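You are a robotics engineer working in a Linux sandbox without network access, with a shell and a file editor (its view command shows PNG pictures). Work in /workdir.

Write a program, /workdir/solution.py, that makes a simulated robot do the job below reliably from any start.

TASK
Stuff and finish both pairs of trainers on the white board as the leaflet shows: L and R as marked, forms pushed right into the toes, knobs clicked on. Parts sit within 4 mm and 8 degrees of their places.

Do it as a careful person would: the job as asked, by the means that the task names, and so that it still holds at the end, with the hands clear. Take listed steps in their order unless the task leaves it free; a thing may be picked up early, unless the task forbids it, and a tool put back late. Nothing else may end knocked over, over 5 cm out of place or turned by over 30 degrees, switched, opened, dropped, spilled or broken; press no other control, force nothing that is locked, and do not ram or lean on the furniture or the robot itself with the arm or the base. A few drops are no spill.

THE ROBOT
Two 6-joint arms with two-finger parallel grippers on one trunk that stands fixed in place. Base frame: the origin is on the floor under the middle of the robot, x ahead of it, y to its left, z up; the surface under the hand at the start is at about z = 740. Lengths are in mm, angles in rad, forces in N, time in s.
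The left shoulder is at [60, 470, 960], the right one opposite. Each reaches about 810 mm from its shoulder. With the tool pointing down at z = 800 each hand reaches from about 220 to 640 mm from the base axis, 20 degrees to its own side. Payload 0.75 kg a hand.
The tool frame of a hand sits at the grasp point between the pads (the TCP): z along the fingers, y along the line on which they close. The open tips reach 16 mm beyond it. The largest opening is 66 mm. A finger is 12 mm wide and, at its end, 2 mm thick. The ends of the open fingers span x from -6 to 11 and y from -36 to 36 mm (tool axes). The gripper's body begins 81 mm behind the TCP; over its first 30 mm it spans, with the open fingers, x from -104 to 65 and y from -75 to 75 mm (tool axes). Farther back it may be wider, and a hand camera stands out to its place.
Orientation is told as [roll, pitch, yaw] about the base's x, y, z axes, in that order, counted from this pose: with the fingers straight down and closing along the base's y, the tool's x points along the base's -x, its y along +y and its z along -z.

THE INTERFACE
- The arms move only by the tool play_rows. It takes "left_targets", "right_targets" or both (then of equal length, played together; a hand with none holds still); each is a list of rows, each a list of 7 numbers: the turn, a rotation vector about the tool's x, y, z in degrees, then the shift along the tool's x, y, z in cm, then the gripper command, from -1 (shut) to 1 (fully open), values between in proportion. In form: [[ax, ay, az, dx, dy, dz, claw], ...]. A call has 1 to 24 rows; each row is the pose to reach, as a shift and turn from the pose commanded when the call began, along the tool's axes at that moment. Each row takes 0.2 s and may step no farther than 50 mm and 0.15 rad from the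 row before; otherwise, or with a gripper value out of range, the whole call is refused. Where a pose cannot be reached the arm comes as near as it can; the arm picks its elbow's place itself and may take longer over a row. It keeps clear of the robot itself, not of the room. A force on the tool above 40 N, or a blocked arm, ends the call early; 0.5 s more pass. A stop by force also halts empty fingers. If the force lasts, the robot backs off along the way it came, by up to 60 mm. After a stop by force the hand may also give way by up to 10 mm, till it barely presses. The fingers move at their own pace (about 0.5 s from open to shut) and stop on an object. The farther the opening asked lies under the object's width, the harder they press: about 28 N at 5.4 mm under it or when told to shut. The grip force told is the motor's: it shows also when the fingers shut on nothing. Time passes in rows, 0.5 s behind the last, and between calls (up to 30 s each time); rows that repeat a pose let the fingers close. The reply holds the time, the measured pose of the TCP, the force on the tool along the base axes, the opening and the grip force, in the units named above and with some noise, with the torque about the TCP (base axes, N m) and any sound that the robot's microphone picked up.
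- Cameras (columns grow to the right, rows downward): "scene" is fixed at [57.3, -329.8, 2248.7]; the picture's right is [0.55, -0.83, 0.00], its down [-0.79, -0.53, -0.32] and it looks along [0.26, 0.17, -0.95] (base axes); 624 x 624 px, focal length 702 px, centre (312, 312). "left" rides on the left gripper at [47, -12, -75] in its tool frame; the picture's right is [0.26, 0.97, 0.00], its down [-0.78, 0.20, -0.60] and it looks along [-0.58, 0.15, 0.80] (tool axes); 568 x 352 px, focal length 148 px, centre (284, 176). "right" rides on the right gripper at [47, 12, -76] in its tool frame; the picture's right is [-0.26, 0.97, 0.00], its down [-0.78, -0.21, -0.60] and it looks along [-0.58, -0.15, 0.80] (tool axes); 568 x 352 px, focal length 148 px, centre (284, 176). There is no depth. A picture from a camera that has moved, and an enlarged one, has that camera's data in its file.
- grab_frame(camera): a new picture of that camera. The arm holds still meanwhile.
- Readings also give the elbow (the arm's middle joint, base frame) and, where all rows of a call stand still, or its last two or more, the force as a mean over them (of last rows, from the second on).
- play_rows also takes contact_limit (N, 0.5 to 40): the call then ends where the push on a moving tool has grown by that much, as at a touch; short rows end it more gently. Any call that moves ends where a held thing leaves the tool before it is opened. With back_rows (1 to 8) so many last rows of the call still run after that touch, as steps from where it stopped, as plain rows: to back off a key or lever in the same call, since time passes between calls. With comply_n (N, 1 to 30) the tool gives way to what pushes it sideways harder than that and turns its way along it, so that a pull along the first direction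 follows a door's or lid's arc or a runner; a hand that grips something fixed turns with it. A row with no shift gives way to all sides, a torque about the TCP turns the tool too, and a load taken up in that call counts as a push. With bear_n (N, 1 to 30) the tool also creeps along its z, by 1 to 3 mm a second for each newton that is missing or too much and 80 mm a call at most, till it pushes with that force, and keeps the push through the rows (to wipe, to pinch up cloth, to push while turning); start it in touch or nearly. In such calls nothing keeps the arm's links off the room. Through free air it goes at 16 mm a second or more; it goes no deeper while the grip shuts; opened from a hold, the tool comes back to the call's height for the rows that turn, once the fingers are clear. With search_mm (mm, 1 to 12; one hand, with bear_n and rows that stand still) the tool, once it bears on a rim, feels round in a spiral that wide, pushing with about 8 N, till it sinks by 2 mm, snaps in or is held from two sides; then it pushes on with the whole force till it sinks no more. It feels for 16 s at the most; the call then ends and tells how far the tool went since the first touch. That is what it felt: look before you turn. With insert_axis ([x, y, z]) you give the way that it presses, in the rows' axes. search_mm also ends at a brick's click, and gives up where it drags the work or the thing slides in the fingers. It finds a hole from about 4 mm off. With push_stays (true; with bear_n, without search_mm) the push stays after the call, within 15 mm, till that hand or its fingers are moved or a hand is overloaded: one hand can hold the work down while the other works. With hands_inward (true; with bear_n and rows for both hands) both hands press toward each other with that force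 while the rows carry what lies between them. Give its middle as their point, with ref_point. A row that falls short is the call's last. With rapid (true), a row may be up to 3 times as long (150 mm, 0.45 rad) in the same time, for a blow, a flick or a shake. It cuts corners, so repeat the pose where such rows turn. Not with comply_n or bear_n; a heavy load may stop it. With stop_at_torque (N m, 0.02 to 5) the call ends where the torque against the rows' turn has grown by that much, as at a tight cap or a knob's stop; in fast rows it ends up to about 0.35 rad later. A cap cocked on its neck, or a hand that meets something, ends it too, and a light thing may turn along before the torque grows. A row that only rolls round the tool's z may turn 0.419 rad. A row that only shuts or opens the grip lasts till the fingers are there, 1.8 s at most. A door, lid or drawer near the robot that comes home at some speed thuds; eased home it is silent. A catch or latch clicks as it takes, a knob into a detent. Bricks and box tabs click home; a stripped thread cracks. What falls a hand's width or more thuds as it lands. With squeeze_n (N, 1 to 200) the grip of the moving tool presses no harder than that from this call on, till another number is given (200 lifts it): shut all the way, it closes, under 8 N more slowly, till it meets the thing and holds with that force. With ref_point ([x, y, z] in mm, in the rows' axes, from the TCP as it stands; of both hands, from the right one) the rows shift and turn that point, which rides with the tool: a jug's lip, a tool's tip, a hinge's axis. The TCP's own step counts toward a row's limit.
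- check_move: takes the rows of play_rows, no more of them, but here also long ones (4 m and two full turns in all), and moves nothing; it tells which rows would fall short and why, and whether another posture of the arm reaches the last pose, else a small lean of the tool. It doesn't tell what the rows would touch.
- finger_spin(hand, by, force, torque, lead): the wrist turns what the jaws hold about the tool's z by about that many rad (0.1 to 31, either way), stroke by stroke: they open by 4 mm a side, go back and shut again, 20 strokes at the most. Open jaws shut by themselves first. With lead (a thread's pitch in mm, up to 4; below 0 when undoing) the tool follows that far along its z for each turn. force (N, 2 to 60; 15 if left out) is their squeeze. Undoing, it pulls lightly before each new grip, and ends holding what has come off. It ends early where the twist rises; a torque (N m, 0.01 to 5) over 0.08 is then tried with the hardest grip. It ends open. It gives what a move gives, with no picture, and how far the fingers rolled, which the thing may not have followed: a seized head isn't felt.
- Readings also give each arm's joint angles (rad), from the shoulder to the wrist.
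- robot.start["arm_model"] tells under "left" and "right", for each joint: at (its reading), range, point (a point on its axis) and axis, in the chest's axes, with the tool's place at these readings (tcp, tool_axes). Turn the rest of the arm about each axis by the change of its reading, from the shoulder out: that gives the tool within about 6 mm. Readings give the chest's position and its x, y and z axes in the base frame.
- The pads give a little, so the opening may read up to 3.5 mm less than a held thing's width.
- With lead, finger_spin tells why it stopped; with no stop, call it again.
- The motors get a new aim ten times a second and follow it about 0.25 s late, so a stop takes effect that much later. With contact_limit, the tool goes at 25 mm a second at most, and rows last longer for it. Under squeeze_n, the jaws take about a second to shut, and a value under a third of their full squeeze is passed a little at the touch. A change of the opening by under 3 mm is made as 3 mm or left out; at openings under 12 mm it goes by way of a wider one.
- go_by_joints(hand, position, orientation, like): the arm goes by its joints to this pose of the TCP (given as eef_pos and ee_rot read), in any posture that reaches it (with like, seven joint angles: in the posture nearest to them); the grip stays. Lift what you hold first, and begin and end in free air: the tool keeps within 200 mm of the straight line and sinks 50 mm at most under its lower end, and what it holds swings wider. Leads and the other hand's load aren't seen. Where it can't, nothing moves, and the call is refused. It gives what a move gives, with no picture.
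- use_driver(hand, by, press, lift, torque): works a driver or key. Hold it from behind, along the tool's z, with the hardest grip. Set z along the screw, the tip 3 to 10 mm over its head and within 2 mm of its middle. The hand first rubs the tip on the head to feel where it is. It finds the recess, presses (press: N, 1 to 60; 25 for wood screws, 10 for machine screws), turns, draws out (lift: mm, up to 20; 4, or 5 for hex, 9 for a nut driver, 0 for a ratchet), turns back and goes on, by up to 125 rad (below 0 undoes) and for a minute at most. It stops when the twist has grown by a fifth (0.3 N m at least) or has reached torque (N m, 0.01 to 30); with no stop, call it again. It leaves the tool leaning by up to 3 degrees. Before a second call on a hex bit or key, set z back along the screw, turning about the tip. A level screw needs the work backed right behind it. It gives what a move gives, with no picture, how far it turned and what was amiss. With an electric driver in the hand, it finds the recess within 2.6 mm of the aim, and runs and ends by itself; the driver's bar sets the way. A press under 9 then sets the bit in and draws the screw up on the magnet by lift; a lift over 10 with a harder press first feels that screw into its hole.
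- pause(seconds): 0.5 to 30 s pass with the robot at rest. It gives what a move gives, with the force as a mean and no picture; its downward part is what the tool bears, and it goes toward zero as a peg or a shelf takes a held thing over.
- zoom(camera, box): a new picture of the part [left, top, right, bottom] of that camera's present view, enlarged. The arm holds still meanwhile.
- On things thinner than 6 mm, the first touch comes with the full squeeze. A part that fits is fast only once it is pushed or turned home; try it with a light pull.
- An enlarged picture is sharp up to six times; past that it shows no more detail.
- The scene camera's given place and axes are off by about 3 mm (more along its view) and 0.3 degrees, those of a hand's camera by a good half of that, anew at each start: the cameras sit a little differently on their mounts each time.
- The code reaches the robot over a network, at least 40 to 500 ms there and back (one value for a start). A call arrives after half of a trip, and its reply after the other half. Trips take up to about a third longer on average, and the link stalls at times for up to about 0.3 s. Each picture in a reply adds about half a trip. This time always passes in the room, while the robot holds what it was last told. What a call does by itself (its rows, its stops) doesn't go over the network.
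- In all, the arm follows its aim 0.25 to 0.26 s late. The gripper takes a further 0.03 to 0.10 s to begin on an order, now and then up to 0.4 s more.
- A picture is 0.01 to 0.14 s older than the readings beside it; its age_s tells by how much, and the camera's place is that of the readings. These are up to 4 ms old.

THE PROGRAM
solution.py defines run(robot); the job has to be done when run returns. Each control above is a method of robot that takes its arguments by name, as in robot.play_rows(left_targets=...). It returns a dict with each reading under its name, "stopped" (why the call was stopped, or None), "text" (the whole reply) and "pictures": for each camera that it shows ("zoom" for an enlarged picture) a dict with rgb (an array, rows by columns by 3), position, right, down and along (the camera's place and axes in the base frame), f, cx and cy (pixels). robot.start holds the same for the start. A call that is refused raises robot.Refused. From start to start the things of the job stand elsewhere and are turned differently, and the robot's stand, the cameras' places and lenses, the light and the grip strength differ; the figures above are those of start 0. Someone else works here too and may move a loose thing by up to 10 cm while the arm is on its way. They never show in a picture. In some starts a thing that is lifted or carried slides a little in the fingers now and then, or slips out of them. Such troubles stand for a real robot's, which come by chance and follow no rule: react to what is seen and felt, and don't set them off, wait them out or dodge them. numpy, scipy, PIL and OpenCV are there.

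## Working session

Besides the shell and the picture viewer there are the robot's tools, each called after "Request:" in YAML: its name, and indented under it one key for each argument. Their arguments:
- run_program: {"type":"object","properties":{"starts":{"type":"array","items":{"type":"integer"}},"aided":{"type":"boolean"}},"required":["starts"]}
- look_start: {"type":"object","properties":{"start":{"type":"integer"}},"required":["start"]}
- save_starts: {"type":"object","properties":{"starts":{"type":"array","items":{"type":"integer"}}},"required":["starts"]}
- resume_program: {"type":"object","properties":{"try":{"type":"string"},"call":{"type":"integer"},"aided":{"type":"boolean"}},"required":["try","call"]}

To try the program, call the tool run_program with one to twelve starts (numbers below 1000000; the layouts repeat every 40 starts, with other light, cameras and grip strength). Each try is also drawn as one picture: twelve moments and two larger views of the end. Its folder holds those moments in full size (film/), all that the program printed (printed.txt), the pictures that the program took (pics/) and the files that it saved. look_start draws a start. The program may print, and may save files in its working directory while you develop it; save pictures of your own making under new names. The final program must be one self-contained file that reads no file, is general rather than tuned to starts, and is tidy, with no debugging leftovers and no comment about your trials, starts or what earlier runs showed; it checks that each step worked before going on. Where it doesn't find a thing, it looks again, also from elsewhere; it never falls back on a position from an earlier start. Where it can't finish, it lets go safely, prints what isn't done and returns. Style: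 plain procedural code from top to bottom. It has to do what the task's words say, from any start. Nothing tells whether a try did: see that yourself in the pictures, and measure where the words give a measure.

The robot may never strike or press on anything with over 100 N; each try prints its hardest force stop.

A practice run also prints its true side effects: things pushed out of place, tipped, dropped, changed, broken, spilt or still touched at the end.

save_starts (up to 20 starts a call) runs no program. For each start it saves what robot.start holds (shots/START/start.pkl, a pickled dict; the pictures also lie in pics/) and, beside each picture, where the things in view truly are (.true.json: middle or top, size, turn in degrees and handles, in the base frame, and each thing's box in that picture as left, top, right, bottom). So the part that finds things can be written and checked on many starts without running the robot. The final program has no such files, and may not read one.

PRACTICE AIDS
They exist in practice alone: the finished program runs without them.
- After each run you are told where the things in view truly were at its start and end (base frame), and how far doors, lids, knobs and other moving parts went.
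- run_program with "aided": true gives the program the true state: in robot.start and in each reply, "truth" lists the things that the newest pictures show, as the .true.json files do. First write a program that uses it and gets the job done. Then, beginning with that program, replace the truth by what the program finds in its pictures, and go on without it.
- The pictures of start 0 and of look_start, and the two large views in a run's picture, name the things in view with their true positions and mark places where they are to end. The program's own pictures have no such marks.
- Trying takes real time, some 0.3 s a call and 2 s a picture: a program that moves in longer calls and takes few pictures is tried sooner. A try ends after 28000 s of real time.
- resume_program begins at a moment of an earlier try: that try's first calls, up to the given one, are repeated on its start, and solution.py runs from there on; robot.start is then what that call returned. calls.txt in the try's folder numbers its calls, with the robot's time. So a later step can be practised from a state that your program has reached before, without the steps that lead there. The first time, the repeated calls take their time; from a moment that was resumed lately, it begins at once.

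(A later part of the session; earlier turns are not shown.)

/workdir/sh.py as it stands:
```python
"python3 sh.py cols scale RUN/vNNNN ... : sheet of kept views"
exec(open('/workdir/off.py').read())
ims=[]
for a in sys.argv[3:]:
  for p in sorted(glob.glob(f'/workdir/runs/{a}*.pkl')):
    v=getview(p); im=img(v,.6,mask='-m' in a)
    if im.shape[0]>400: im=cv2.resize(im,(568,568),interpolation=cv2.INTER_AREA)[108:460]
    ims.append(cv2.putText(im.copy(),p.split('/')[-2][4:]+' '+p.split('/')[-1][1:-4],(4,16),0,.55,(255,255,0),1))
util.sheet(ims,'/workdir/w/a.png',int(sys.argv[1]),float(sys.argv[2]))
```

Request:
run_program:
  starts: [43,46,54,57,45,41,52,58,53,42,56,50]
  aided: true

```text
start 43: the program ran to its end; ended at 1546 s after 1013 calls; force stops 0; side effects: none; picture: runs/066_start43/film.png
truly, at the start (base frame, mm): small black trainer middle [591.0, -303.0, 787.0], turned -63.0 degrees; small shoe form middle [494.0, 424.0, 756.0], turned 129.0 degrees; small black trainer middle [725.0, 436.0, 787.0], turned 48.0 degrees; small shoe form middle [472.0, 287.0, 756.0], turned -153.0 degrees; small orange trainer middle [657.0, 233.0, 787.0], turned 79.0 degrees; small shoe form middle [407.0, -296.0, 756.0], turned 19.0 degrees; small orange trainer middle [675.0, -515.0, 787.0], turned 101.0 degrees; small shoe form middle [410.0, -450.0, 756.0], turned 4.0 degrees; black size ring middle [423.0, -135.0, 747.0], turned -43.0 degrees; orange size ring middle [386.0, -80.0, 747.0], turned -86.0 degrees; yellow lot card middle [413.0, -195.0, 782.0], turned -5.0 degrees; lacing knob middle [422.0, 150.0, 746.0], turned -76.0 degrees; lacing knob middle [440.0, 64.0, 746.0], turned -53.0 degrees; lacing knob middle [379.0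, 20.0, 746.0], turned 79.0 degrees; lacing knob middle [431.0, -21.0, 746.0], turned -30.0 degrees; card stand middle [413.0, -195.0, 749.0], turned -5.0 degrees
truly, at the end (base frame, mm): small black trainer middle [589.0, 116.0, 795.0], turned -91.0 degrees; small shoe form middle [637.0, 16.0, 783.0], turned -92.0 degrees; small black trainer middle [590.0, 16.0, 795.0], turned -91.0 degrees; small shoe form middle [635.0, 115.0, 783.0], turned -94.0 degrees; small orange trainer middle [590.0, -85.0, 795.0], turned -91.0 degrees; small shoe form middle [638.0, -183.0, 783.0], turned -86.0 degrees; small orange trainer middle [592.0, -185.0, 795.0], turned -90.0 degrees; small shoe form middle [636.0, -85.0, 783.0], turned -92.0 degrees; black size ring middle [476.0, 64.0, 763.0], turned 2.0 degrees; orange size ring middle [477.0, -136.0, 763.0], turned -86.0 degrees; yellow lot card middle [703.0, -36.0, 793.0], turned 90.0 degrees; lacing knob middle [631.0, 15.0, 822.0], turned -101.0 degrees; lacing knob middle [631.0, 115.0, 822.0], turned -81.0 degrees; lacing knob middle [633.0, -185.0, 822.0], turned 95.0 degrees; lacing knob middle [631.0, -85.0, 822.0], turned 15.0 degrees
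truly, parts that move: small orange left trainer tongue turns from -40 (shut) to 75 (open) degrees: 0 at the start, 0 to 51.2 on the way, 1 at the end; small black left trainer tongue turns from -40 (shut) to 75 (open) degrees: 0 at the start, -0.9 to 53.4 on the way, 0.5 at the end; small black right trainer tongue turns from -40 (shut) to 75 (open) degrees: 0 at the start, -0.5 to 58.3 on the way, 0.5 at the end; small orange right trainer tongue turns from -40 (shut) to 75 (open) degrees: 0.3 at the start, -0.4 to 55.7 on the way, 0.5 at the end
Trouble: the orange R shoe is not where it was
Trouble: the black R shoe is not where it was
Trouble: the black R shoe is not where it was
Trouble: the black R shoe is not where it was

start 46: the program ran to its end; ended at 2087 s after 1108 calls; force stops 0; side effects: none; picture: runs/066_start46/film.png
truly, at the start (base frame, mm): small black trainer middle [584.0, -252.0, 787.0], turned -90.0 degrees; small shoe form middle [455.0, 475.0, 756.0], turned -19.0 degrees; small black trainer middle [639.0, 444.0, 787.0], turned -107.0 degrees; small shoe form middle [420.0, 271.0, 756.0], turned 177.0 degrees; small orange trainer middle [586.0, 282.0, 787.0], turned -93.0 degrees; small shoe form middle [409.0, -289.0, 756.0], turned 1.0 degrees; small orange trainer middle [609.0, -479.0, 787.0], turned -120.0 degrees; small shoe form middle [422.0, -424.0, 756.0], turned -20.0 degrees; black size ring middle [398.0, -86.0, 747.0], turned 142.0 degrees; orange size ring middle [433.0, -30.0, 747.0], turned -113.0 degrees; yellow lot card middle [401.0, -145.0, 782.0], turned 0.0 degrees; lacing knob middle [412.0, 177.0, 746.0], turned -155.0 degrees; lacing knob middle [402.0, 128.0, 746.0], turned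 -93.0 degrees; lacing knob middle [429.0, 73.0, 746.0], turned -141.0 degrees; lacing knob middle [404.0, 23.0, 746.0], turned -97.0 degrees; card stand middle [401.0, -145.0, 749.0], turned 0.0 degrees
truly, at the end (base frame, mm): small black trainer middle [590.0, 165.0, 795.0], turned -90.0 degrees; small shoe form middle [636.0, 161.0, 783.0], turned -91.0 degrees; small black trainer middle [592.0, 65.0, 795.0], turned -90.0 degrees; small shoe form middle [639.0, 67.0, 783.0], turned -94.0 degrees; small orange trainer middle [591.0, -35.0, 795.0], turned -91.0 degrees; small shoe form middle [639.0, -135.0, 783.0], turned -85.0 degrees; small orange trainer middle [592.0, -136.0, 795.0], turned -90.0 degrees; small shoe form middle [637.0, -35.0, 783.0], turned -88.0 degrees; black size ring middle [476.0, 115.0, 763.0], turned 172.0 degrees; orange size ring middle [477.0, -85.0, 763.0], turned -113.0 degrees; yellow lot card middle [706.0, 14.0, 793.0], turned 90.0 degrees; lacing knob middle [633.0, 65.0, 822.0], turned 91.0 degrees; lacing knob middle [633.0, -35.0, 822.0], turned -97.0 degrees; lacing knob middle [631.0, 166.0, 822.0], turned 162.0 degrees; lacing knob middle [633.0, -136.0, 822.0], turned -99.0 degrees
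truly, parts that move: small orange left trainer tongue turns from -40 (shut) to 75 (open) degrees: 0 at the start, -0.9 to 60.7 on the way, 0.5 at the end; small black left trainer tongue turns from -40 (shut) to 75 (open) degrees: 0 at the start, -0.8 to 54.5 on the way, 0.6 at the end; small black right trainer tongue turns from -40 (shut) to 75 (open) degrees: 0 at the start, 0 to 54.6 on the way, 0.5 at the end; small orange right trainer tongue turns from -40 (shut) to 75 (open) degrees: 0 at the start, -1 to 51.5 on the way, 0.5 at the end
Trouble: something keeps the hand from the black R shoe

start 54: the program ran to its end; ended at 1626 s after 1004 calls; force stops 0; side effects: none; picture: runs/066_start54/film.png
truly, at the start (base frame, mm): small black trainer middle [598.0, -252.0, 787.0], turned -81.0 degrees; small shoe form middle [382.0, 423.0, 756.0], turned 54.0 degrees; small black trainer middle [576.0, 479.0, 787.0], turned 34.0 degrees; small shoe form middle [448.0, 284.0, 756.0], turned 161.0 degrees; small orange trainer middle [663.0, 273.0, 787.0], turned 98.0 degrees; small shoe form middle [435.0, -261.0, 756.0], turned -2.0 degrees; small orange trainer middle [618.0, -413.0, 787.0], turned -68.0 degrees; small shoe form middle [402.0, -432.0, 756.0], turned -4.0 degrees; black size ring middle [432.0, -73.0, 747.0], turned 63.0 degrees; orange size ring middle [367.0, -90.0, 747.0], turned 46.0 degrees; yellow lot card middle [418.0, -153.0, 782.0], turned 0.0 degrees; lacing knob middle [404.0, 187.0, 746.0], turned -23.0 degrees; lacing knob middle [445.0, 117.0, 746.0], turned -78.0 degrees; lacing knob middle [412.0, 67.0, 746.0], turned -154.0 degrees; lacing knob middle [404.0, -16.0, 746.0], turned -70.0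 degrees; card stand middle [418.0, -153.0, 749.0], turned 0.0 degrees
truly, at the end (base frame, mm): small black trainer middle [591.0, 165.0, 795.0], turned -90.0 degrees; small shoe form middle [635.0, 66.0, 783.0], turned -94.0 degrees; small black trainer middle [589.0, 64.0, 795.0], turned -90.0 degrees; small shoe form middle [639.0, 163.0, 783.0], turned -92.0 degrees; small orange trainer middle [591.0, -35.0, 795.0], turned -89.0 degrees; small shoe form middle [637.0, -135.0, 783.0], turned -83.0 degrees; small orange trainer middle [590.0, -136.0, 795.0], turned -90.0 degrees; black size ring middle [476.0, 115.0, 763.0], turned 78.0 degrees; orange size ring middle [476.0, -85.0, 763.0], turned 45.0 degrees; yellow lot card middle [708.0, 16.0, 794.0], turned 90.0 degrees; lacing knob middle [630.0, 64.0, 822.0], turned -145.0 degrees; lacing knob middle [632.0, 165.0, 822.0], turned -121.0 degrees; lacing knob middle [631.0, -136.0, 822.0], turned 162.0 degrees; lacing knob middle [633.0, -34.0, 822.0], turned -44.0 degrees
truly, parts that move: small orange left trainer tongue turns from -40 (shut) to 75 (open) degrees: 0 at the start, -0.7 to 62.5 on the way, 0.4 at the end; small black left trainer tongue turns from -40 (shut) to 75 (open) degrees: 0 at the start, -0.5 to 54.5 on the way, 0.9 at the end; small black right trainer tongue turns from -40 (shut) to 75 (open) degrees: 0 at the start, 0 to 50.9 on the way, 0.4 at the end; small orange right trainer tongue turns from -40 (shut) to 75 (open) degrees: 0 at the start, -0.3 to 54.7 on the way, 0.7 at the end
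Trouble: the right arm was stopped: stopped in row 4 (right hand): the held thing left the tool; the commanded pose is now the measured one
Trouble: the form is not where it was
Trouble: the right arm was stopped: stopped in row 5 (right hand): the held thing left the tool; the commanded pose is now the measured one

start 57: the program ran to its end; ended at 1635 s after 1051 calls; force stops 0; side effects: none; picture: runs/066_start57/film.png
truly, at the start (base frame, mm): small black trainer middle [558.0, -209.0, 787.0], turned -89.0 degrees; small shoe form middle [406.0, 506.0, 756.0], turned -127.0 degrees; small black trainer middle [635.0, 484.0, 787.0], turned -102.0 degrees; small shoe form middle [359.0, 357.0, 756.0], turned 168.0 degrees; small orange trainer middle [559.0, 309.0, 787.0], turned -93.0 degrees; small shoe form middle [385.0, -205.0, 756.0], turned -176.0 degrees; small orange trainer middle [539.0, -414.0, 787.0], turned 23.0 degrees; small shoe form middle [378.0, -348.0, 756.0], turned 161.0 degrees; black size ring middle [328.0, -12.0, 747.0], turned -171.0 degrees; orange size ring middle [386.0, -20.0, 747.0], turned -111.0 degrees; yellow lot card middle [351.0, -81.0, 782.0], turned -7.0 degrees; lacing knob middle [342.0, 242.0, 746.0], turned -97.0 degrees; lacing knob middle [365.0, 174.0, 746.0], turned -9.0 degrees; lacing knob middle [364.0, 33.0, 746.0], turned -96.0 degrees; lacing knob middle [389.0, 85.0, 746.0], turned 164.0 degrees; card stand middle [351.0, -81.0, 749.0], turned -7.0 degrees
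truly, at the end (base frame, mm): small black trainer middle [540.0, 214.0, 795.0], turned -90.0 degrees; small shoe form middle [587.0, 214.0, 783.0], turned -92.0 degrees; small black trainer middle [542.0, 114.0, 795.0], turned -90.0 degrees; small shoe form middle [585.0, 114.0, 783.0], turned -92.0 degrees; small orange trainer middle [542.0, 14.0, 795.0], turned -92.0 degrees; small shoe form middle [587.0, -83.0, 783.0], turned -83.0 degrees; small orange trainer middle [541.0, -85.0, 795.0], turned -89.0 degrees; small shoe form middle [588.0, 10.0, 783.0], turned -95.0 degrees; black size ring middle [427.0, 164.0, 763.0], turned 178.0 degrees; orange size ring middle [427.0, -35.0, 763.0], turned -95.0 degrees; yellow lot card middle [656.0, 66.0, 793.0], turned 90.0 degrees; lacing knob middle [583.0, 13.0, 822.0], turned 161.0 degrees; lacing knob middle [581.0, 215.0, 822.0], turned -9.0 degrees; lacing knob middle [582.0, -85.0, 822.0], turned -101.0 degrees; lacing knob middle [583.0, 114.0, 822.0], turned 164.0 degrees
truly, parts that move: small orange left trainer tongue turns from -40 (shut) to 75 (open) degrees: 0.1 at the start, -0.4 to 56.7 on the way, 0.5 at the end; small black left trainer tongue turns from -40 (shut) to 75 (open) degrees: 0 at the start, -2.3 to 54.6 on the way, 0.8 at the end; small black right trainer tongue turns from -40 (shut) to 75 (open) degrees: 0 at the start, -0.2 to 53.4 on the way, 0.4 at the end; small orange right trainer tongue turns from -40 (shut) to 75 (open) degrees: 0 at the start, -0.3 to 54.4 on the way, 0.4 at the end

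start 45: the program ran to its end; ended at 1499 s after 942 calls; force stops 0; side effects: none; picture: runs/066_start45/film.png
truly, at the start (base frame, mm): small black trainer middle [595.0, -205.0, 787.0], turned -94.0 degrees; small shoe form middle [388.0, 520.0, 756.0], turned 73.0 degrees; small black trainer middle [555.0, 537.0, 787.0], turned -160.0 degrees; small shoe form middle [351.0, 362.0, 756.0], turned -8.0 degrees; small orange trainer middle [598.0, 357.0, 787.0], turned -88.0 degrees; small shoe form middle [390.0, -206.0, 756.0], turned 9.0 degrees; small orange trainer middle [526.0, -325.0, 787.0], turned -88.0 degrees; small shoe form middle [401.0, -468.0, 756.0], turned 161.0 degrees; black size ring middle [310.0, -232.0, 747.0], turned 147.0 degrees; orange size ring middle [366.0, 19.0, 747.0], turned -58.0 degrees; yellow lot card middle [351.0, -101.0, 782.0], turned 5.0 degrees; lacing knob middle [376.0, 238.0, 746.0], turned 94.0 degrees; lacing knob middle [337.0, 184.0, 746.0], turned -103.0 degrees; lacing knob middle [335.0, 135.0, 746.0], turned -5.0 degrees; lacing knob middle [395.0, 102.0, 746.0], turned 97.0 degrees; card stand middle [351.0, -101.0, 749.0], turned 5.0 degrees
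truly, at the end (base frame, mm): small black trainer middle [541.0, 214.0, 795.0], turned -89.0 degrees; small shoe form middle [586.0, 115.0, 783.0], turned -91.0 degrees; small black trainer middle [540.0, 115.0, 795.0], turned -90.0 degrees; small shoe form middle [589.0, 213.0, 783.0], turned -90.0 degrees; small orange trainer middle [539.0, 14.0, 795.0], turned -89.0 degrees; small shoe form middle [585.0, -81.0, 783.0], turned -88.0 degrees; small orange trainer middle [539.0, -85.0, 795.0], turned -90.0 degrees; black size ring middle [428.0, 165.0, 763.0], turned 144.0 degrees; orange size ring middle [428.0, -36.0, 763.0], turned -57.0 degrees; yellow lot card middle [656.0, 65.0, 793.0], turned 90.0 degrees; lacing knob middle [582.0, 215.0, 822.0], turned 95.0 degrees; lacing knob middle [580.0, 15.0, 822.0], turned -143.0 degrees; lacing knob middle [581.0, -86.0, 822.0], turned -11.0 degrees; lacing knob middle [581.0, 114.0, 822.0], turned 100.0 degrees
truly, parts that move: small orange left trainer tongue turns from -40 (shut) to 75 (open) degrees: 0 at the start, -0.4 to 58.6 on the way, 0.6 at the end; small black left trainer tongue turns from -40 (shut) to 75 (open) degrees: 0 at the start, -0.9 to 53.9 on the way, 0.7 at the end; small black right trainer tongue turns from -40 (shut) to 75 (open) degrees: 0 at the start, -0.3 to 53.7 on the way, 0.8 at the end; small orange right trainer tongue turns from -40 (shut) to 75 (open) degrees: 0.3 at the start, -0.2 to 54.2 on the way, 0.6 at the end
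Trouble: the orange R shoe is not where it was
Trouble: the right arm was stopped: stopped in row 4 (right hand): the held thing left the tool; the commanded pose is now the measured one

start 41: the program ran to its end; ended at 1300 s after 822 calls; force stops 0; side effects: none; picture: runs/066_start41/film.png
truly, at the start (base frame, mm): small black trainer middle [491.0, -329.0, 787.0], turned -92.0 degrees; small shoe form middle [285.0, 421.0, 756.0], turned -172.0 degrees; small black trainer middle [460.0, 386.0, 787.0], turned -85.0 degrees; small shoe form middle [289.0, 219.0, 756.0], turned 11.0 degrees; small orange trainer middle [469.0, 241.0, 787.0], turned -85.0 degrees; small shoe form middle [315.0, -292.0, 756.0], turned 7.0 degrees; small orange trainer middle [577.0, -501.0, 787.0], turned 61.0 degrees; small shoe form middle [293.0, -433.0, 756.0], turned 121.0 degrees; black size ring middle [229.0, -149.0, 747.0], turned -90.0 degrees; orange size ring middle [225.0, -286.0, 747.0], turned 106.0 degrees; yellow lot card middle [268.0, -203.0, 782.0], turned 0.0 degrees; lacing knob middle [258.0, 135.0, 746.0], turned -90.0 degrees; lacing knob middle [244.0, 63.0, 746.0], turned 14.0 degrees; lacing knob middle [271.0, -43.0, 746.0], turned 27.0 degrees; lacing knob middle [235.0, -103.0, 746.0], turned 8.0 degrees; small black left trainer tongue middle [493.0, -328.0, 805.0], turned to 0.0 degrees (shut -40.0, open 75.0)
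truly, at the end (base frame, mm): small black trainer middle [439.0, 114.0, 795.0], turned -89.0 degrees; small shoe form middle [486.0, 114.0, 783.0], turned -89.0 degrees; small black trainer middle [441.0, 17.0, 795.0], turned -91.0 degrees; small shoe form middle [486.0, 15.0, 783.0], turned -92.0 degrees; small orange trainer middle [440.0, -86.0, 795.0], turned -90.0 degrees; small shoe form middle [483.0, -86.0, 783.0], turned -89.0 degrees; small orange trainer middle [440.0, -186.0, 795.0], turned -90.0 degrees; black size ring middle [327.0, 65.0, 763.0], turned -106.0 degrees; orange size ring middle [327.0, -136.0, 763.0], turned -30.0 degrees; yellow lot card middle [556.0, -36.0, 793.0], turned -90.0 degrees; lacing knob middle [481.0, 115.0, 822.0], turned -74.0 degrees; lacing knob middle [482.0, 15.0, 822.0], turned 149.0 degrees; lacing knob middle [481.0, -85.0, 822.0], turned 28.0 degrees; lacing knob middle [481.0, -186.0, 822.0], turned 84.0 degrees
truly, parts that move: small black left trainer tongue turns from -40 (shut) to 75 (open) degrees: 0 at the start, -1.3 to 54.1 on the way, 1.1 at the end; small orange left trainer tongue turns from -40 (shut) to 75 (open) degrees: 0 at the start, -0.3 to 53.9 on the way, 0.4 at the end; small orange right trainer tongue turns from -40 (shut) to 75 (open) degrees: 0 at the start, -0.3 to 53.5 on the way, 0.8 at the end; small black right trainer tongue turns from -40 (shut) to 75 (open) degrees: 0 at the start, -0.9 to 54.2 on the way, 0.1 at the end

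start 52: the program ran to its end; ended at 1601 s after 1018 calls; force stops 1, the hardest at 40 N; side effects: none; picture: runs/066_start52/film.png
truly, at the start (base frame, mm): small black trainer middle [624.0, -252.0, 787.0], turned 73.0 degrees; small shoe form middle [473.0, 474.0, 756.0], turned -6.0 degrees; small black trainer middle [673.0, 539.0, 787.0], turned 171.0 degrees; small shoe form middle [485.0, 340.0, 756.0], turned 164.0 degrees; small orange trainer middle [691.0, 354.0, 787.0], turned -91.0 degrees; small shoe form middle [411.0, -201.0, 756.0], turned -8.0 degrees; small orange trainer middle [672.0, -402.0, 787.0], turned 85.0 degrees; small shoe form middle [426.0, -367.0, 756.0], turned -20.0 degrees; black size ring middle [396.0, -8.0, 747.0], turned 170.0 degrees; orange size ring middle [408.0, 47.0, 747.0], turned 18.0 degrees; yellow lot card middle [414.0, -74.0, 782.0], turned 24.0 degrees; lacing knob middle [413.0, 285.0, 746.0], turned -83.0 degrees; lacing knob middle [396.0, 181.0, 746.0], turned 112.0 degrees; lacing knob middle [383.0, 101.0, 746.0], turned -58.0 degrees; lacing knob middle [440.0, 105.0, 746.0], turned 22.0 degrees; card stand middle [414.0, -74.0, 749.0], turned 24.0 degrees
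truly, at the end (base frame, mm): small black trainer middle [592.0, 213.0, 795.0], turned -90.0 degrees; small shoe form middle [635.0, 114.0, 783.0], turned -91.0 degrees; small black trainer middle [591.0, 116.0, 795.0], turned -90.0 degrees; small shoe form middle [639.0, 213.0, 783.0], turned -94.0 degrees; small orange trainer middle [589.0, 14.0, 795.0], turned -90.0 degrees; small shoe form middle [636.0, -79.0, 783.0], turned -90.0 degrees; small orange trainer middle [591.0, -85.0, 795.0], turned -89.0 degrees; small shoe form middle [636.0, 12.0, 783.0], turned -91.0 degrees; black size ring middle [476.0, 165.0, 763.0], turned 171.0 degrees; orange size ring middle [477.0, -34.0, 763.0], turned 5.0 degrees; yellow lot card middle [707.0, 66.0, 794.0], turned 90.0 degrees; lacing knob middle [633.0, 214.0, 822.0], turned 172.0 degrees; lacing knob middle [630.0, 14.0, 822.0], turned 146.0 degrees; lacing knob middle [633.0, -85.0, 822.0], turned -117.0 degrees; lacing knob middle [632.0, 116.0, 822.0], turned -19.0 degrees
truly, parts that move: small orange left trainer tongue turns from -40 (shut) to 75 (open) degrees: 0 at the start, -0.3 to 54.3 on the way, 0.6 at the end; small black left trainer tongue turns from -40 (shut) to 75 (open) degrees: 0 at the start, -0.2 to 53.1 on the way, 0.3 at the end; small black right trainer tongue turns from -40 (shut) to 75 (open) degrees: 0 at the start, -0.3 to 53.9 on the way, 0.7 at the end; small orange right trainer tongue turns from -40 (shut) to 75 (open) degrees: 0 at the start, -0.3 to 54.4 on the way, 0.4 at the end
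While pressing, the left arm was stopped: stopped in row 12 (left hand): the force on the tool passed its limit at 40 N (the readings are from after the stop); the commanded pose is now the measured one
Trouble: the knob does not click on the black L shoe
Trouble: a pose is out of the left arm's reach

start 58: the program ran to its end; ended at 1502 s after 981 calls; force stops 0; side effects: none; picture: runs/066_start58/film.png
truly, at the start (base frame, mm): small black trainer middle [605.0, -330.0, 787.0], turned -85.0 degrees; small shoe form middle [409.0, 402.0, 756.0], turned -6.0 degrees; small black trainer middle [617.0, 422.0, 787.0], turned 173.0 degrees; small shoe form middle [423.0, 249.0, 756.0], turned 176.0 degrees; small orange trainer middle [587.0, 236.0, 787.0], turned -97.0 degrees; small shoe form middle [409.0, -315.0, 756.0], turned 0.0 degrees; small orange trainer middle [602.0, -488.0, 787.0], turned 73.0 degrees; small shoe form middle [406.0, -453.0, 756.0], turned 49.0 degrees; black size ring middle [378.0, -123.0, 747.0], turned -177.0 degrees; orange size ring middle [434.0, -84.0, 747.0], turned -72.0 degrees; yellow lot card middle [426.0, -186.0, 782.0], turned -3.0 degrees; lacing knob middle [424.0, 149.0, 746.0], turned -121.0 degrees; lacing knob middle [442.0, 39.0, 746.0], turned -110.0 degrees; lacing knob middle [382.0, 77.0, 746.0], turned 136.0 degrees; lacing knob middle [388.0, 16.0, 746.0], turned -34.0 degrees; small black left trainer tongue middle [608.0, -329.0, 805.0], turned to 0.0 degrees (shut -40.0, open 75.0)
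truly, at the end (base frame, mm): small black trainer middle [589.0, 116.0, 795.0], turned -91.0 degrees; small shoe form middle [636.0, 113.0, 783.0], turned -93.0 degrees; small black trainer middle [592.0, 15.0, 795.0], turned -92.0 degrees; small shoe form middle [638.0, 13.0, 783.0], turned -91.0 degrees; small orange trainer middle [591.0, -87.0, 795.0], turned -88.0 degrees; small shoe form middle [634.0, -182.0, 783.0], turned -86.0 degrees; small orange trainer middle [589.0, -184.0, 795.0], turned -90.0 degrees; small shoe form middle [637.0, -84.0, 783.0], turned -87.0 degrees; black size ring middle [477.0, 65.0, 763.0], turned -88.0 degrees; orange size ring middle [476.0, -135.0, 763.0], turned -87.0 degrees; yellow lot card middle [704.0, -36.0, 794.0], turned 90.0 degrees; lacing knob middle [633.0, 13.0, 822.0], turned 165.0 degrees; lacing knob middle [631.0, 116.0, 822.0], turned -153.0 degrees; lacing knob middle [633.0, -85.0, 822.0], turned 74.0 degrees; lacing knob middle [630.0, -185.0, 822.0], turned -94.0 degrees
truly, parts that move: small black left trainer tongue turns from -40 (shut) to 75 (open) degrees: 0 at the start, -2 to 54.3 on the way, 0.4 at the end; small orange left trainer tongue turns from -40 (shut) to 75 (open) degrees: 0 at the start, -0.6 to 54.3 on the way, 1.2 at the end; small black right trainer tongue turns from -40 (shut) to 75 (open) degrees: 0 at the start, -0.5 to 58.1 on the way, 0.5 at the end; small orange right trainer tongue turns from -40 (shut) to 75 (open) degrees: 0 at the start, -0.3 to 53.2 on the way, 0.5 at the end
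Trouble: the orange R shoe is not where it was
Trouble: the form is not where it was

start 53: the program ran to its end; ended at 1216 s after 789 calls; force stops 0; side effects: none; picture: runs/066_start53/film.png
truly, at the start (base frame, mm): small black trainer middle [564.0, -136.0, 787.0], turned -94.0 degrees; small shoe form middle [372.0, 548.0, 756.0], turned -29.0 degrees; small black trainer middle [601.0, 597.0, 787.0], turned -126.0 degrees; small shoe form middle [365.0, 394.0, 756.0], turned -85.0 degrees; small orange trainer middle [577.0, 393.0, 787.0], turned -105.0 degrees; small shoe form middle [386.0, -168.0, 756.0], turned -3.0 degrees; small orange trainer middle [618.0, -348.0, 787.0], turned 162.0 degrees; small shoe form middle [461.0, -306.0, 756.0], turned 52.0 degrees; black size ring middle [327.0, 24.0, 747.0], turned -58.0 degrees; orange size ring middle [344.0, 90.0, 747.0], turned 43.0 degrees; yellow lot card middle [366.0, -57.0, 782.0], turned 1.0 degrees; lacing knob middle [380.0, 315.0, 746.0], turned 23.0 degrees; lacing knob middle [364.0, 234.0, 746.0], turned 50.0 degrees; lacing knob middle [392.0, 150.0, 746.0], turned 110.0 degrees; lacing knob middle [375.0, 36.0, 746.0], turned -179.0 degrees; card stand middle [366.0, -57.0, 749.0], turned 1.0 degrees
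truly, at the end (base frame, mm): small black trainer middle [541.0, 264.0, 795.0], turned -89.0 degrees; small shoe form middle [588.0, 263.0, 783.0], turned -93.0 degrees; small black trainer middle [541.0, 166.0, 795.0], turned -90.0 degrees; small shoe form middle [588.0, 168.0, 783.0], turned -92.0 degrees; small orange trainer middle [541.0, 65.0, 795.0], turned -91.0 degrees; small shoe form middle [586.0, 62.0, 783.0], turned -96.0 degrees; small orange trainer middle [540.0, -35.0, 795.0], turned -88.0 degrees; small shoe form middle [586.0, -34.0, 783.0], turned -89.0 degrees; black size ring middle [427.0, 214.0, 763.0], turned -59.0 degrees; orange size ring middle [427.0, 15.0, 763.0], turned 26.0 degrees; yellow lot card middle [654.0, 115.0, 794.0], turned 90.0 degrees; lacing knob middle [582.0, 165.0, 822.0], turned -51.0 degrees; lacing knob middle [582.0, 265.0, 822.0], turned 52.0 degrees; lacing knob middle [583.0, 65.0, 822.0], turned 65.0 degrees; lacing knob middle [581.0, -35.0, 822.0], turned -138.0 degrees
truly, parts that move: small orange left trainer tongue turns from -40 (shut) to 75 (open) degrees: 0 at the start, -1.1 to 51.9 on the way, -0.7 at the end; small black left trainer tongue turns from -40 (shut) to 75 (open) degrees: 0 at the start, -1.3 to 54.5 on the way, 0.8 at the end; small black right trainer tongue turns from -40 (shut) to 75 (open) degrees: 0 at the start, -0.3 to 53.8 on the way, 0.6 at the end; small orange right trainer tongue turns from -40 (shut) to 75 (open) degrees: 0 at the start, -0.3 to 52.3 on the way, 0.5 at the end

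start 42: the program ran to its end; ended at 1298 s after 782 calls; force stops 0; side effects: none; picture: runs/066_start42/film.png
truly, at the start (base frame, mm): small black trainer middle [509.0, -208.0, 787.0], turned -92.0 degrees; small shoe form middle [492.0, 503.0, 756.0], turned 122.0 degrees; small black trainer middle [622.0, 539.0, 787.0], turned -8.0 degrees; small shoe form middle [324.0, 370.0, 756.0], turned 177.0 degrees; small orange trainer middle [488.0, 319.0, 787.0], turned -90.0 degrees; small shoe form middle [337.0, -174.0, 756.0], turned 6.0 degrees; small orange trainer middle [562.0, -351.0, 787.0], turned -102.0 degrees; small shoe form middle [347.0, -405.0, 756.0], turned 152.0 degrees; black size ring middle [359.0, -266.0, 747.0], turned -38.0 degrees; orange size ring middle [313.0, -316.0, 747.0], turned 179.0 degrees; yellow lot card middle [323.0, -18.0, 782.0], turned 14.0 degrees; lacing knob middle [334.0, 132.0, 746.0], turned -63.0 degrees; lacing knob middle [318.0, 261.0, 746.0], turned -125.0 degrees; lacing knob middle [282.0, 179.0, 746.0], turned -114.0 degrees; lacing knob middle [276.0, 72.0, 746.0], turned -84.0 degrees; card stand middle [323.0, -18.0, 749.0], turned 14.0 degrees
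truly, at the end (base frame, mm): small black trainer middle [491.0, 212.0, 795.0], turned -89.0 degrees; small shoe form middle [535.0, 115.0, 783.0], turned -90.0 degrees; small black trainer middle [490.0, 114.0, 795.0], turned -89.0 degrees; small shoe form middle [537.0, 213.0, 783.0], turned -90.0 degrees; small orange trainer middle [490.0, 16.0, 795.0], turned -91.0 degrees; small shoe form middle [538.0, -83.0, 783.0], turned -87.0 degrees; small orange trainer middle [490.0, -86.0, 795.0], turned -89.0 degrees; small shoe form middle [537.0, 13.0, 783.0], turned -93.0 degrees; black size ring middle [376.0, 165.0, 763.0], turned -6.0 degrees; orange size ring middle [378.0, -35.0, 763.0], turned -167.0 degrees; yellow lot card middle [604.0, 64.0, 794.0], turned 90.0 degrees; lacing knob middle [532.0, 114.0, 822.0], turned -62.0 degrees; lacing knob middle [532.0, 16.0, 822.0], turned 129.0 degrees; lacing knob middle [532.0, 213.0, 822.0], turned -113.0 degrees; lacing knob middle [531.0, -85.0, 822.0], turned -70.0 degrees
truly, parts that move: small black left trainer tongue turns from -40 (shut) to 75 (open) degrees: 0 at the start, -0.3 to 53.8 on the way, 0.9 at the end; small orange left trainer tongue turns from -40 (shut) to 75 (open) degrees: 0 at the start, 0 to 47 on the way, 0.6 at the end; small black right trainer tongue turns from -40 (shut) to 75 (open) degrees: 0 at the start, -0.3 to 54.1 on the way, 1 at the end; small orange right trainer tongue turns from -40 (shut) to 75 (open) degrees: 0 at the start, -0.3 to 53.2 on the way, 1 at the end
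Trouble: the black L shoe is not where it was

start 56: the program ran to its end; ended at 1947 s after 995 calls; force stops 0; side effects: none; picture: runs/066_start56/film.png
truly, at the start (base frame, mm): small black trainer middle [690.0, -251.0, 787.0], turned -99.0 degrees; small shoe form middle [434.0, 490.0, 756.0], turned -134.0 degrees; small black trainer middle [629.0, 483.0, 787.0], turned -141.0 degrees; small shoe form middle [414.0, 316.0, 756.0], turned 162.0 degrees; small orange trainer middle [587.0, 310.0, 787.0], turned -88.0 degrees; small shoe form middle [435.0, -254.0, 756.0], turned -5.0 degrees; small orange trainer middle [708.0, -416.0, 787.0], turned -71.0 degrees; small shoe form middle [458.0, -485.0, 756.0], turned 168.0 degrees; black size ring middle [433.0, 20.0, 747.0], turned 137.0 degrees; orange size ring middle [439.0, -51.0, 747.0], turned 152.0 degrees; yellow lot card middle [407.0, -115.0, 782.0], turned -17.0 degrees; lacing knob middle [390.0, 210.0, 746.0], turned 117.0 degrees; lacing knob middle [444.0, 164.0, 746.0], turned 15.0 degrees; lacing knob middle [432.0, 97.0, 746.0], turned -61.0 degrees; lacing knob middle [381.0, 24.0, 746.0], turned -91.0 degrees; card stand middle [407.0, -115.0, 749.0], turned -17.0 degrees
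truly, at the end (base frame, mm): small black trainer middle [591.0, 165.0, 795.0], turned -90.0 degrees; small shoe form middle [638.0, 164.0, 783.0], turned -91.0 degrees; small black trainer middle [590.0, 65.0, 795.0], turned -91.0 degrees; small shoe form middle [637.0, 64.0, 783.0], turned -86.0 degrees; small orange trainer middle [592.0, -37.0, 795.0], turned -87.0 degrees; small shoe form middle [635.0, -132.0, 783.0], turned -88.0 degrees; small orange trainer middle [590.0, -137.0, 795.0], turned -90.0 degrees; small shoe form middle [638.0, -34.0, 783.0], turned -86.0 degrees; black size ring middle [477.0, 114.0, 763.0], turned 140.0 degrees; orange size ring middle [476.0, -86.0, 763.0], turned 176.0 degrees; yellow lot card middle [703.0, 16.0, 793.0], turned 90.0 degrees; lacing knob middle [632.0, 165.0, 822.0], turned 17.0 degrees; lacing knob middle [631.0, -137.0, 822.0], turned -41.0 degrees; lacing knob middle [631.0, 65.0, 822.0], turned -91.0 degrees; lacing knob middle [633.0, -34.0, 822.0], turned -152.0 degrees
truly, parts that move: small orange left trainer tongue turns from -40 (shut) to 75 (open) degrees: 0 at the start, -0.7 to 61.3 on the way, 0.7 at the end; small black left trainer tongue turns from -40 (shut) to 75 (open) degrees: 0 at the start, -0.7 to 53.8 on the way, 0.3 at the end; small black right trainer tongue turns from -40 (shut) to 75 (open) degrees: 0 at the start, 0 to 54 on the way, 0.5 at the end; small orange right trainer tongue turns from -40 (shut) to 75 (open) degrees: 0 at the start, -0.5 to 53.9 on the way, 0.6 at the end
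Trouble: the card is not where it was

start 50: the program ran to its end; ended at 1181 s after 727 calls; force stops 0; side effects: none; picture: runs/066_start50/film.png
truly, at the start (base frame, mm): small black trainer middle [513.0, -194.0, 787.0], turned -89.0 degrees; small shoe form middle [369.0, 604.0, 756.0], turned -40.0 degrees; small black trainer middle [583.0, 594.0, 787.0], turned 62.0 degrees; small shoe form middle [329.0, 383.0, 756.0], turned 173.0 degrees; small orange trainer middle [520.0, 395.0, 787.0], turned -103.0 degrees; small shoe form middle [325.0, -133.0, 756.0], turned 22.0 degrees; small orange trainer middle [533.0, -375.0, 787.0], turned 175.0 degrees; small shoe form middle [330.0, -287.0, 756.0], turned -27.0 degrees; black size ring middle [335.0, 59.0, 747.0], turned 122.0 degrees; orange size ring middle [263.0, 281.0, 747.0], turned 103.0 degrees; yellow lot card middle [320.0, -37.0, 782.0], turned -6.0 degrees; lacing knob middle [329.0, 297.0, 746.0], turned -91.0 degrees; lacing knob middle [338.0, 237.0, 746.0], turned -109.0 degrees; lacing knob middle [320.0, 180.0, 746.0], turned 158.0 degrees; lacing knob middle [307.0, 111.0, 746.0], turned -101.0 degrees; card stand middle [320.0, -37.0, 749.0], turned -6.0 degrees
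truly, at the end (base frame, mm): small black trainer middle [491.0, 266.0, 795.0], turned -90.0 degrees; small shoe form middle [536.0, 165.0, 783.0], turned -92.0 degrees; small black trainer middle [490.0, 166.0, 795.0], turned -90.0 degrees; small shoe form middle [538.0, 263.0, 783.0], turned -92.0 degrees; small orange trainer middle [490.0, 65.0, 795.0], turned -91.0 degrees; small shoe form middle [537.0, 62.0, 783.0], turned -93.0 degrees; small orange trainer middle [490.0, -35.0, 795.0], turned -90.0 degrees; small shoe form middle [536.0, -34.0, 783.0], turned -86.0 degrees; black size ring middle [377.0, 214.0, 763.0], turned 121.0 degrees; orange size ring middle [376.0, 15.0, 763.0], turned -151.0 degrees; yellow lot card middle [606.0, 116.0, 793.0], turned 90.0 degrees; lacing knob middle [532.0, 165.0, 822.0], turned -91.0 degrees; lacing knob middle [532.0, 65.0, 822.0], turned -110.0 degrees; lacing knob middle [532.0, 266.0, 822.0], turned 157.0 degrees; lacing knob middle [532.0, -35.0, 822.0], turned -104.0 degrees
truly, parts that move: small orange left trainer tongue turns from -40 (shut) to 75 (open) degrees: 0 at the start, -0.3 to 53.9 on the way, 0.8 at the end; small black left trainer tongue turns from -40 (shut) to 75 (open) degrees: 0 at the start, -9 to 53.9 on the way, 0.7 at the end; small black right trainer tongue turns from -40 (shut) to 75 (open) degrees: 0 at the start, -0.3 to 54.4 on the way, 1.1 at the end; small orange right trainer tongue turns from -40 (shut) to 75 (open) degrees: 0 at the start, 0 to 54.6 on the way, 0.7 at the end
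```

```bash
cd /workdir; for d in runs/066_*; do echo "== $d $(grep -c FAILED $d/log.txt)"; grep -E "END (black|orange) [LR]" $d/log.txt | cut -d' ' -f3,4,7- ; grep -E "END yellow" $d/log.txt | cut -d' ' -f5-; done
```

```text
== runs/066_start41 0
black R (4.8 51.3 8.0 @-1.2) tilt 0 form [45.  -0.5 35. ] yaw -1 tilt 0
black L (3.2 148.3 8.0 @0.8) tilt 0 form [47.  -1.5 35. ] yaw 0 tilt 0
orange L (3.4 -51.7 8.0 @-0.2) tilt 0 form [43.  -0.7 35. ] yaw 1 tilt 0
orange R (3.0 -151.7 8.0 @-0.2) tilt 0 form [47.   1.7 35. ] yaw 6 tilt 0
card (119.6 -2.1 16.0 @-0.2) 0
== runs/066_start42 0
black R (3.1 49.4 8.0 @1.1) tilt 0 form [45.   0.9 35. ] yaw -1 tilt 0
orange R (3.6 -150.6 8.0 @1.1) tilt 0 form [48.   2.9 35. ] yaw 2 tilt 0
orange L (3.3 -48.6 8.0 @-0.9) tilt 0 form [47.  -2.9 35. ] yaw -2 tilt 0
black L (3.9 147.4 8.0 @1.1) tilt 0 form [46.  -0.5 35. ] yaw -1 tilt 0
card (117.2 -0.3 16.0 @-179.9) 3
== runs/066_start43 0
black R (3.2 50.1 8.0 @-1.2) tilt 0 form [47.   1.5 35. ] yaw -1 tilt 0
orange L (2.8 -50.8 8.0 @-1.2) tilt 0 form [46.   0.1 35. ] yaw -1 tilt 0
black L (2.6 150.2 8.0 @-1.2) tilt 0 form [46.  -0.9 35. ] yaw -3 tilt 0
orange R (4.4 -150.9 8.0 @-0.2) tilt 0 form [46.   2.7 35. ] yaw 4 tilt 0
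card (116.0 -2.3 16.0 @179.8) 5
== runs/066_start45 0
black R (2.7 50.2 8.0 @0.2) tilt 0 form [46.   0.7 35. ] yaw -1 tilt 0
orange L (2.0 -50.8 8.0 @1.2) tilt 0 form [46.  -3.5 35. ] yaw -1 tilt 0
black L (3.4 149.2 8.0 @1.2) tilt 0 form [48.  -2.5 35. ] yaw -1 tilt 0
orange R (2.3 -149.8 8.0 @0.2) tilt 0 form [46.   4.7 35. ] yaw 2 tilt 0
card (118.8 0.5 16.0 @-179.8) 0
== runs/066_start46 0
black R (5.5 49.9 8.0 @-0.1) tilt 0 form [47.   2.7 35. ] yaw -4 tilt 0
black L (3.7 149.9 8.0 @-0.1) tilt 0 form [46.  -4.7 35. ] yaw -1 tilt 0
orange L (4.3 -50.1 8.0 @-1.1) tilt 0 form [46.   0.1 35. ] yaw 3 tilt 0
orange R (5.0 -151.1 8.0 @-0.1) tilt 0 form [47.   1.7 35. ] yaw 5 tilt 0
card (119.4 -1.4 16.0 @179.9) 0
== runs/066_start50 0
black R (3.2 51.6 8.0 @0.2) tilt 0 form [46.  -0.3 35. ] yaw -2 tilt 0
black L (3.9 151.6 8.0 @0.2) tilt 0 form [47.  -3.7 35. ] yaw -2 tilt 0
orange L (3.5 -49.4 8.0 @-0.8) tilt 0 form [47.  -2.9 35. ] yaw -2 tilt 0
orange R (3.8 -149.4 8.0 @0.2) tilt 0 form [46.   1.7 35. ] yaw 4 tilt 0
card (119.3 1.9 16.0 @-179.8) 0
== runs/066_start52 0
black R (4.1 49.6 8.0 @-0.4) tilt 0 form [44.  -1.3 35. ] yaw -1 tilt 0
black L (5.9 146.6 8.0 @-0.4) tilt 0 form [47.  -0.7 35. ] yaw -4 tilt 0
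orange L (1.4 -52.3 8.0 @-0.4) tilt 0 form [47.  -2.7 35. ] yaw -1 tilt 0
orange R (2.6 -151.4 8.0 @0.6) tilt 0 form [45.1  5.9 35. ] yaw -1 tilt 0
card (119.8 -1.3 16.0 @179.6) 2
== runs/066_start53 0
black L (4.1 149.2 8.0 @1.0) tilt 0 form [47.  -2.5 35. ] yaw -4 tilt 0
black R (4.2 51.2 8.0 @0.0) tilt 0 form [47.   2.7 35. ] yaw -2 tilt 0
orange L (4.2 -49.8 8.0 @-1.0) tilt 0 form [45.  -2.9 35. ] yaw -5 tilt 0
orange R (3.2 -149.8 8.0 @2.0) tilt 0 form [46.   0.1 35. ] yaw -1 tilt 0
card (117.2 0.3 16.0 @-180.0) 4
== runs/066_start54 0
black R (2.1 48.8 8.0 @-0.1) tilt 0 form [46.   2.7 35. ] yaw -4 tilt 0
orange R (2.8 -151.2 8.0 @-0.1) tilt 0 form [47.   1.7 35. ] yaw 7 tilt 0
black L (4.2 149.8 8.0 @-0.1) tilt 0 form [48.  -2.7 35. ] yaw -2 tilt 0
orange L (3.9 -50.2 8.0 @0.9) tilt 0 form [46.   0.5 35. ] yaw 2 tilt 0
card (121.0 0.7 16.0 @179.9) 3
== runs/066_start56 0
black R (3.2 50.4 8.0 @-1.0) tilt 0 form [47.   0.5 35. ] yaw 5 tilt 0
black L (4.1 150.4 8.0 @0.0) tilt 0 form [47.  -1.7 35. ] yaw -1 tilt 0
orange R (3.3 -151.6 8.0 @0.0) tilt 0 form [45.   5.7 35. ] yaw 2 tilt 0
orange L (5.2 -51.6 8.0 @3.0) tilt 0 form [46.1 -0.1 35. ] yaw 1 tilt 0
card (116.2 1.4 16.0 @-180.0) 5
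== runs/066_start57 0
black R (4.8 49.3 8.0 @0.2) tilt 0 form [43.   0.7 35. ] yaw -2 tilt 0
black L (2.4 149.3 8.0 @0.2) tilt 0 form [47.  -0.7 35. ] yaw -2 tilt 0
orange R (4.6 -149.7 8.0 @1.2) tilt 0 form [46.   1.9 35. ] yaw 6 tilt 0
orange L (5.2 -50.7 8.0 @-1.8) tilt 0 form [46.1 -3.1 35. ] yaw -3 tilt 0
card (119.0 1.7 16.0 @-179.8) 0
== runs/066_start58 0
black L (2.4 151.0 8.0 @-1.1) tilt 0 form [47.  -2.9 35. ] yaw -2 tilt 0
black R (5.2 50.0 8.0 @-2.1) tilt 0 form [46.   0.3 35. ] yaw 1 tilt 0
orange L (3.9 -52.0 8.0 @1.9) tilt 0 form [46.1  0.7 35. ] yaw 1 tilt 0
orange R (1.7 -149.0 8.0 @-0.1) tilt 0 form [45.   2.7 35. ] yaw 4 tilt 0
card (117.1 -1.2 16.0 @179.9) 3
```

```bash
cd /workdir; for s in 52 56 45 46; do grep -E "pushed|RESULT|dragged|fingers " runs/066_start$s/log.txt | grep -E "pushed|RESULT" | cut -c1-190; done; ls runs/066_start52/*arch* runs/066_start54/*arch*
```

```text
[292]   RESULT seen 48.9 32/36 shoe (9.9 145.6 8.0 @2.6) tilt 0 form [49.  -2.3 35. ] yaw -2 tilt 0
[292]   pushed True -45,-1,41 -29,0,26 -22,-0,25 -19,-1,28 -15,-3,32 -12,-3,38 -10,-2,42 -12,1,44 -6,-1,44 -6,-1,44
[394]   RESULT seen 45.3 31/36 shoe (9.1 46.6 8.0 @0.6) tilt 0 form [45.  -1.1 35. ] yaw -1 tilt 0
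[394]   pushed True -45,2,42 -30,1,25 -23,-0,25 -19,0,27 -16,2,33 -12,3,38 -10,2,41 -11,1,45 -7,-1,43 -8,-1,43
[506]   RESULT seen None 6/36 shoe (-63.7 -313.9 0.0 @93.6) tilt 0 form [46.9 -4.  35. ] yaw -1 tilt 0
[506]   pushed False -45,0,41 -31,-2,26 -23,-1,25 -19,-1,28 -15,-3,33 -13,-3,38 -10,-2,42 -13,2,44 -9,-2,43 -9,-2,43
[527]   RESULT seen None 2/36 shoe (-63.7 -313.9 0.0 @93.6) tilt 0 form [47.9 -4.  35. ] yaw -2 tilt 0
[527]   pushed True -43,0,41 -31,0,25 -23,1,24 -19,-2,29 -15,-4,33 -12,-3,38 -9,-3,42 -12,-0,44 -6,1,43 -6,1,43
[632]   RESULT seen 46.6 27/36 shoe (9.6 -150.4 8.0 @-0.4) tilt 0 form [46.   5.7 35. ] yaw 0 tilt 0
[632]   pushed True -45,5,41 -30,7,30 -25,9,31 -22,9,34 -19,9,37 -15,7,40 -11,5,42 -12,1,43 -9,5,43 -10,9,43
[293]   RESULT seen 48.1 30/36 shoe (9.1 148.4 8.0 @2.0) tilt 0 form [47.  -1.3 35. ] yaw 0 tilt 0
[293]   pushed True -43,-2,41 -30,-0,25 -21,-1,24 -17,-1,28 -13,-2,32 -9,-3,37 -7,-3,41 -11,-0,42 -5,-0,42 -6,1,42
[408]   RESULT seen 48.5 29/36 shoe (8.2 50.4 8.0 @-2.0) tilt 0 form [48.   0.4 35. ] yaw 4 tilt 0
[408]   pushed True -43,-1,42 -28,-7,26 -22,-8,27 -19,-4,31 -15,-1,34 -11,1,38 -8,1,41 -11,-1,43 -6,-5,43 -4,-10,43
[532]   RESULT seen None 7/36 shoe (-22.6 -314.6 0.0 @97.0) tilt 0 form [45.5  0.8 35. ] yaw 1 tilt 0
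[532]   pushed False -44,-2,43 -32,1,26 -22,1,24 -19,-1,29 -15,-3,34 -12,-4,39 -9,-2,42 -11,0,43 -9,0,42 -10,0,42
[553]   RESULT seen None 5/36 shoe (-22.6 -313.6 0.0 @96.0) tilt 0 form [46.5  1.5 35. ] yaw 1 tilt 0
[553]   pushed False -46,-2,43 -31,-2,26 -23,0,25 -18,-1,28 -15,-3,34 -12,-2,37 -9,-3,42 -12,-1,43 -8,-1,43 -9,-2,43
[574]   RESULT seen None 6/36 shoe (-23.6 -312.6 0.0 @96.0) tilt 0 form [47.3 -0.6 35. ] yaw 1 tilt 0
[574]   pushed True -46,-1,42 -32,-0,27 -22,0,26 -18,-1,29 -15,-3,34 -11,-4,39 -9,-2,43 -11,-0,45 -4,-1,43 -6,-1,43
[662]   RESULT seen 46.8 28/36 shoe (9.3 -150.6 8.0 @1.0) tilt 0 form [46.1  4.9 35. ] yaw 1 tilt 0
[662]   pushed True -46,5,41 -31,8,30 -24,8,32 -21,10,35 -17,10,38 -13,7,41 -9,5,43 -12,4,44 -8,5,43 -8,8,43
[238]   RESULT seen 48.6 30/36 shoe (9.4 149.2 7.0 @1.2) tilt 1 form [49.  -1.6 37. ] yaw -2 tilt 1
[238]   pushed True -44,-1,42 -30,-0,26 -23,-0,24 -19,-1,27 -15,-3,32 -11,-3,37 -8,-3,41 -12,0,43 -7,-0,44 -7,-0,44
[321]   RESULT seen 46.8 32/36 shoe (8.7 49.2 8.0 @0.2) tilt 0 form [47.  -0.3 35. ] yaw -1 tilt 0
[321]   pushed True -45,1,42 -30,-0,26 -22,-0,24 -19,1,26 -16,2,31 -12,3,36 -9,2,40 -11,1,42 -6,-2,44 -6,-3,44
[438]   RESULT seen None 4/36 shoe (-58.2 -315.0 0.0 @96.2) tilt 0 form [48.1 -2.7 35. ] yaw -1 tilt 0
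[438]   pushed True -45,-2,42 -30,-1,25 -21,-1,24 -19,-1,28 -14,-2,33 -12,-1,36 -8,-3,41 -11,-1,43 -7,-0,42 -8,-0,42
[577]   RESULT seen 47.0 26/36 shoe (11.3 -145.8 8.0 @-2.8) tilt 0 form [46.9  3.2 35. ] yaw 2 tilt 0
[577]   pushed True -44,1,40 -28,-1,26 -21,1,27 -18,-1,28 -14,0,32 -10,1,36 -9,1,39 -11,-0,42 -9,-2,39 -8,-4,39
[340]   RESULT seen 48.6 33/36 shoe (11.7 147.8 8.0 @0.9) tilt 0 form [46.9 -5.5 35. ] yaw -1 tilt 0
[340]   pushed True -45,1,40 -30,1,25 -21,0,25 -18,-1,28 -14,-3,32 -10,-2,37 -7,-3,41 -12,-1,43 -9,1,40 -9,2,40
[452]   RESULT seen None 17/36 shoe (9.5 53.9 8.0 @-2.1) tilt 0 form [47.   1.3 35. ] yaw -4 tilt 0
[452]   pushed False -44,-2,42 -28,-6,28 -22,-7,28 -19,-5,31 -16,0,35 -12,-0,39 -9,-0,42 -10,-2,44 -9,-2,43 -9,-2,43
[473]   RESULT seen None 16/36 shoe (9.5 52.9 8.0 @-0.1) tilt 0 form [47.   1.7 35. ] yaw -4 tilt 0
[473]   pushed True -44,1,43 -29,-4,26 -22,-5,26 -18,-2,30 -15,-0,34 -12,1,38 -9,1,42 -11,1,43 -5,-2,42 -4,-0,42
[593]   RESULT seen None 11/36 shoe (-59.3 -314.0 0.0 @94.9) tilt 0 form [46.2 -0.7 35. ] yaw 3 tilt 0
[593]   pushed True -45,-1,42 -30,-2,28 -22,0,25 -19,-2,29 -15,-3,33 -12,-3,38 -9,-3,42 -11,-0,43 -8,-1,44 -8,-1,44
[702]   RESULT seen 48.8 30/36 shoe (12.1 -146.2 7.0 @-3.1) tilt 1 form [48.   1.2 37. ] yaw 5 tilt 1
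[702]   pushed True -43,-2,42 -30,-4,26 -23,-1,26 -20,0,29 -16,1,33 -11,-1,37 -8,-1,40 -11,-4,42 -6,-2,43 -7,-4,43
runs/066_start52/v0292_arch.pkl
runs/066_start52/v0394_arch.pkl
runs/066_start52/v0506_arch.pkl
runs/066_start52/v0527_arch.pkl
runs/066_start52/v0632_arch.pkl
runs/066_start54/v0319_arch.pkl
runs/066_start54/v0413_arch.pkl
runs/066_start54/v0434_arch.pkl
runs/066_start54/v0580_arch.pkl
runs/066_start54/v0674_arch.pkl
```

```bash
cd /workdir; python3 sh.py 3 0.9 066_start52/v0292 066_start52/v0394 066_start52/v0506 066_start52/v0632 066_start54/v0413 066_start54/v0674 066_start46/v0340 066_start46/v0452 066_start46/v0702
```

```text
(no output)
```

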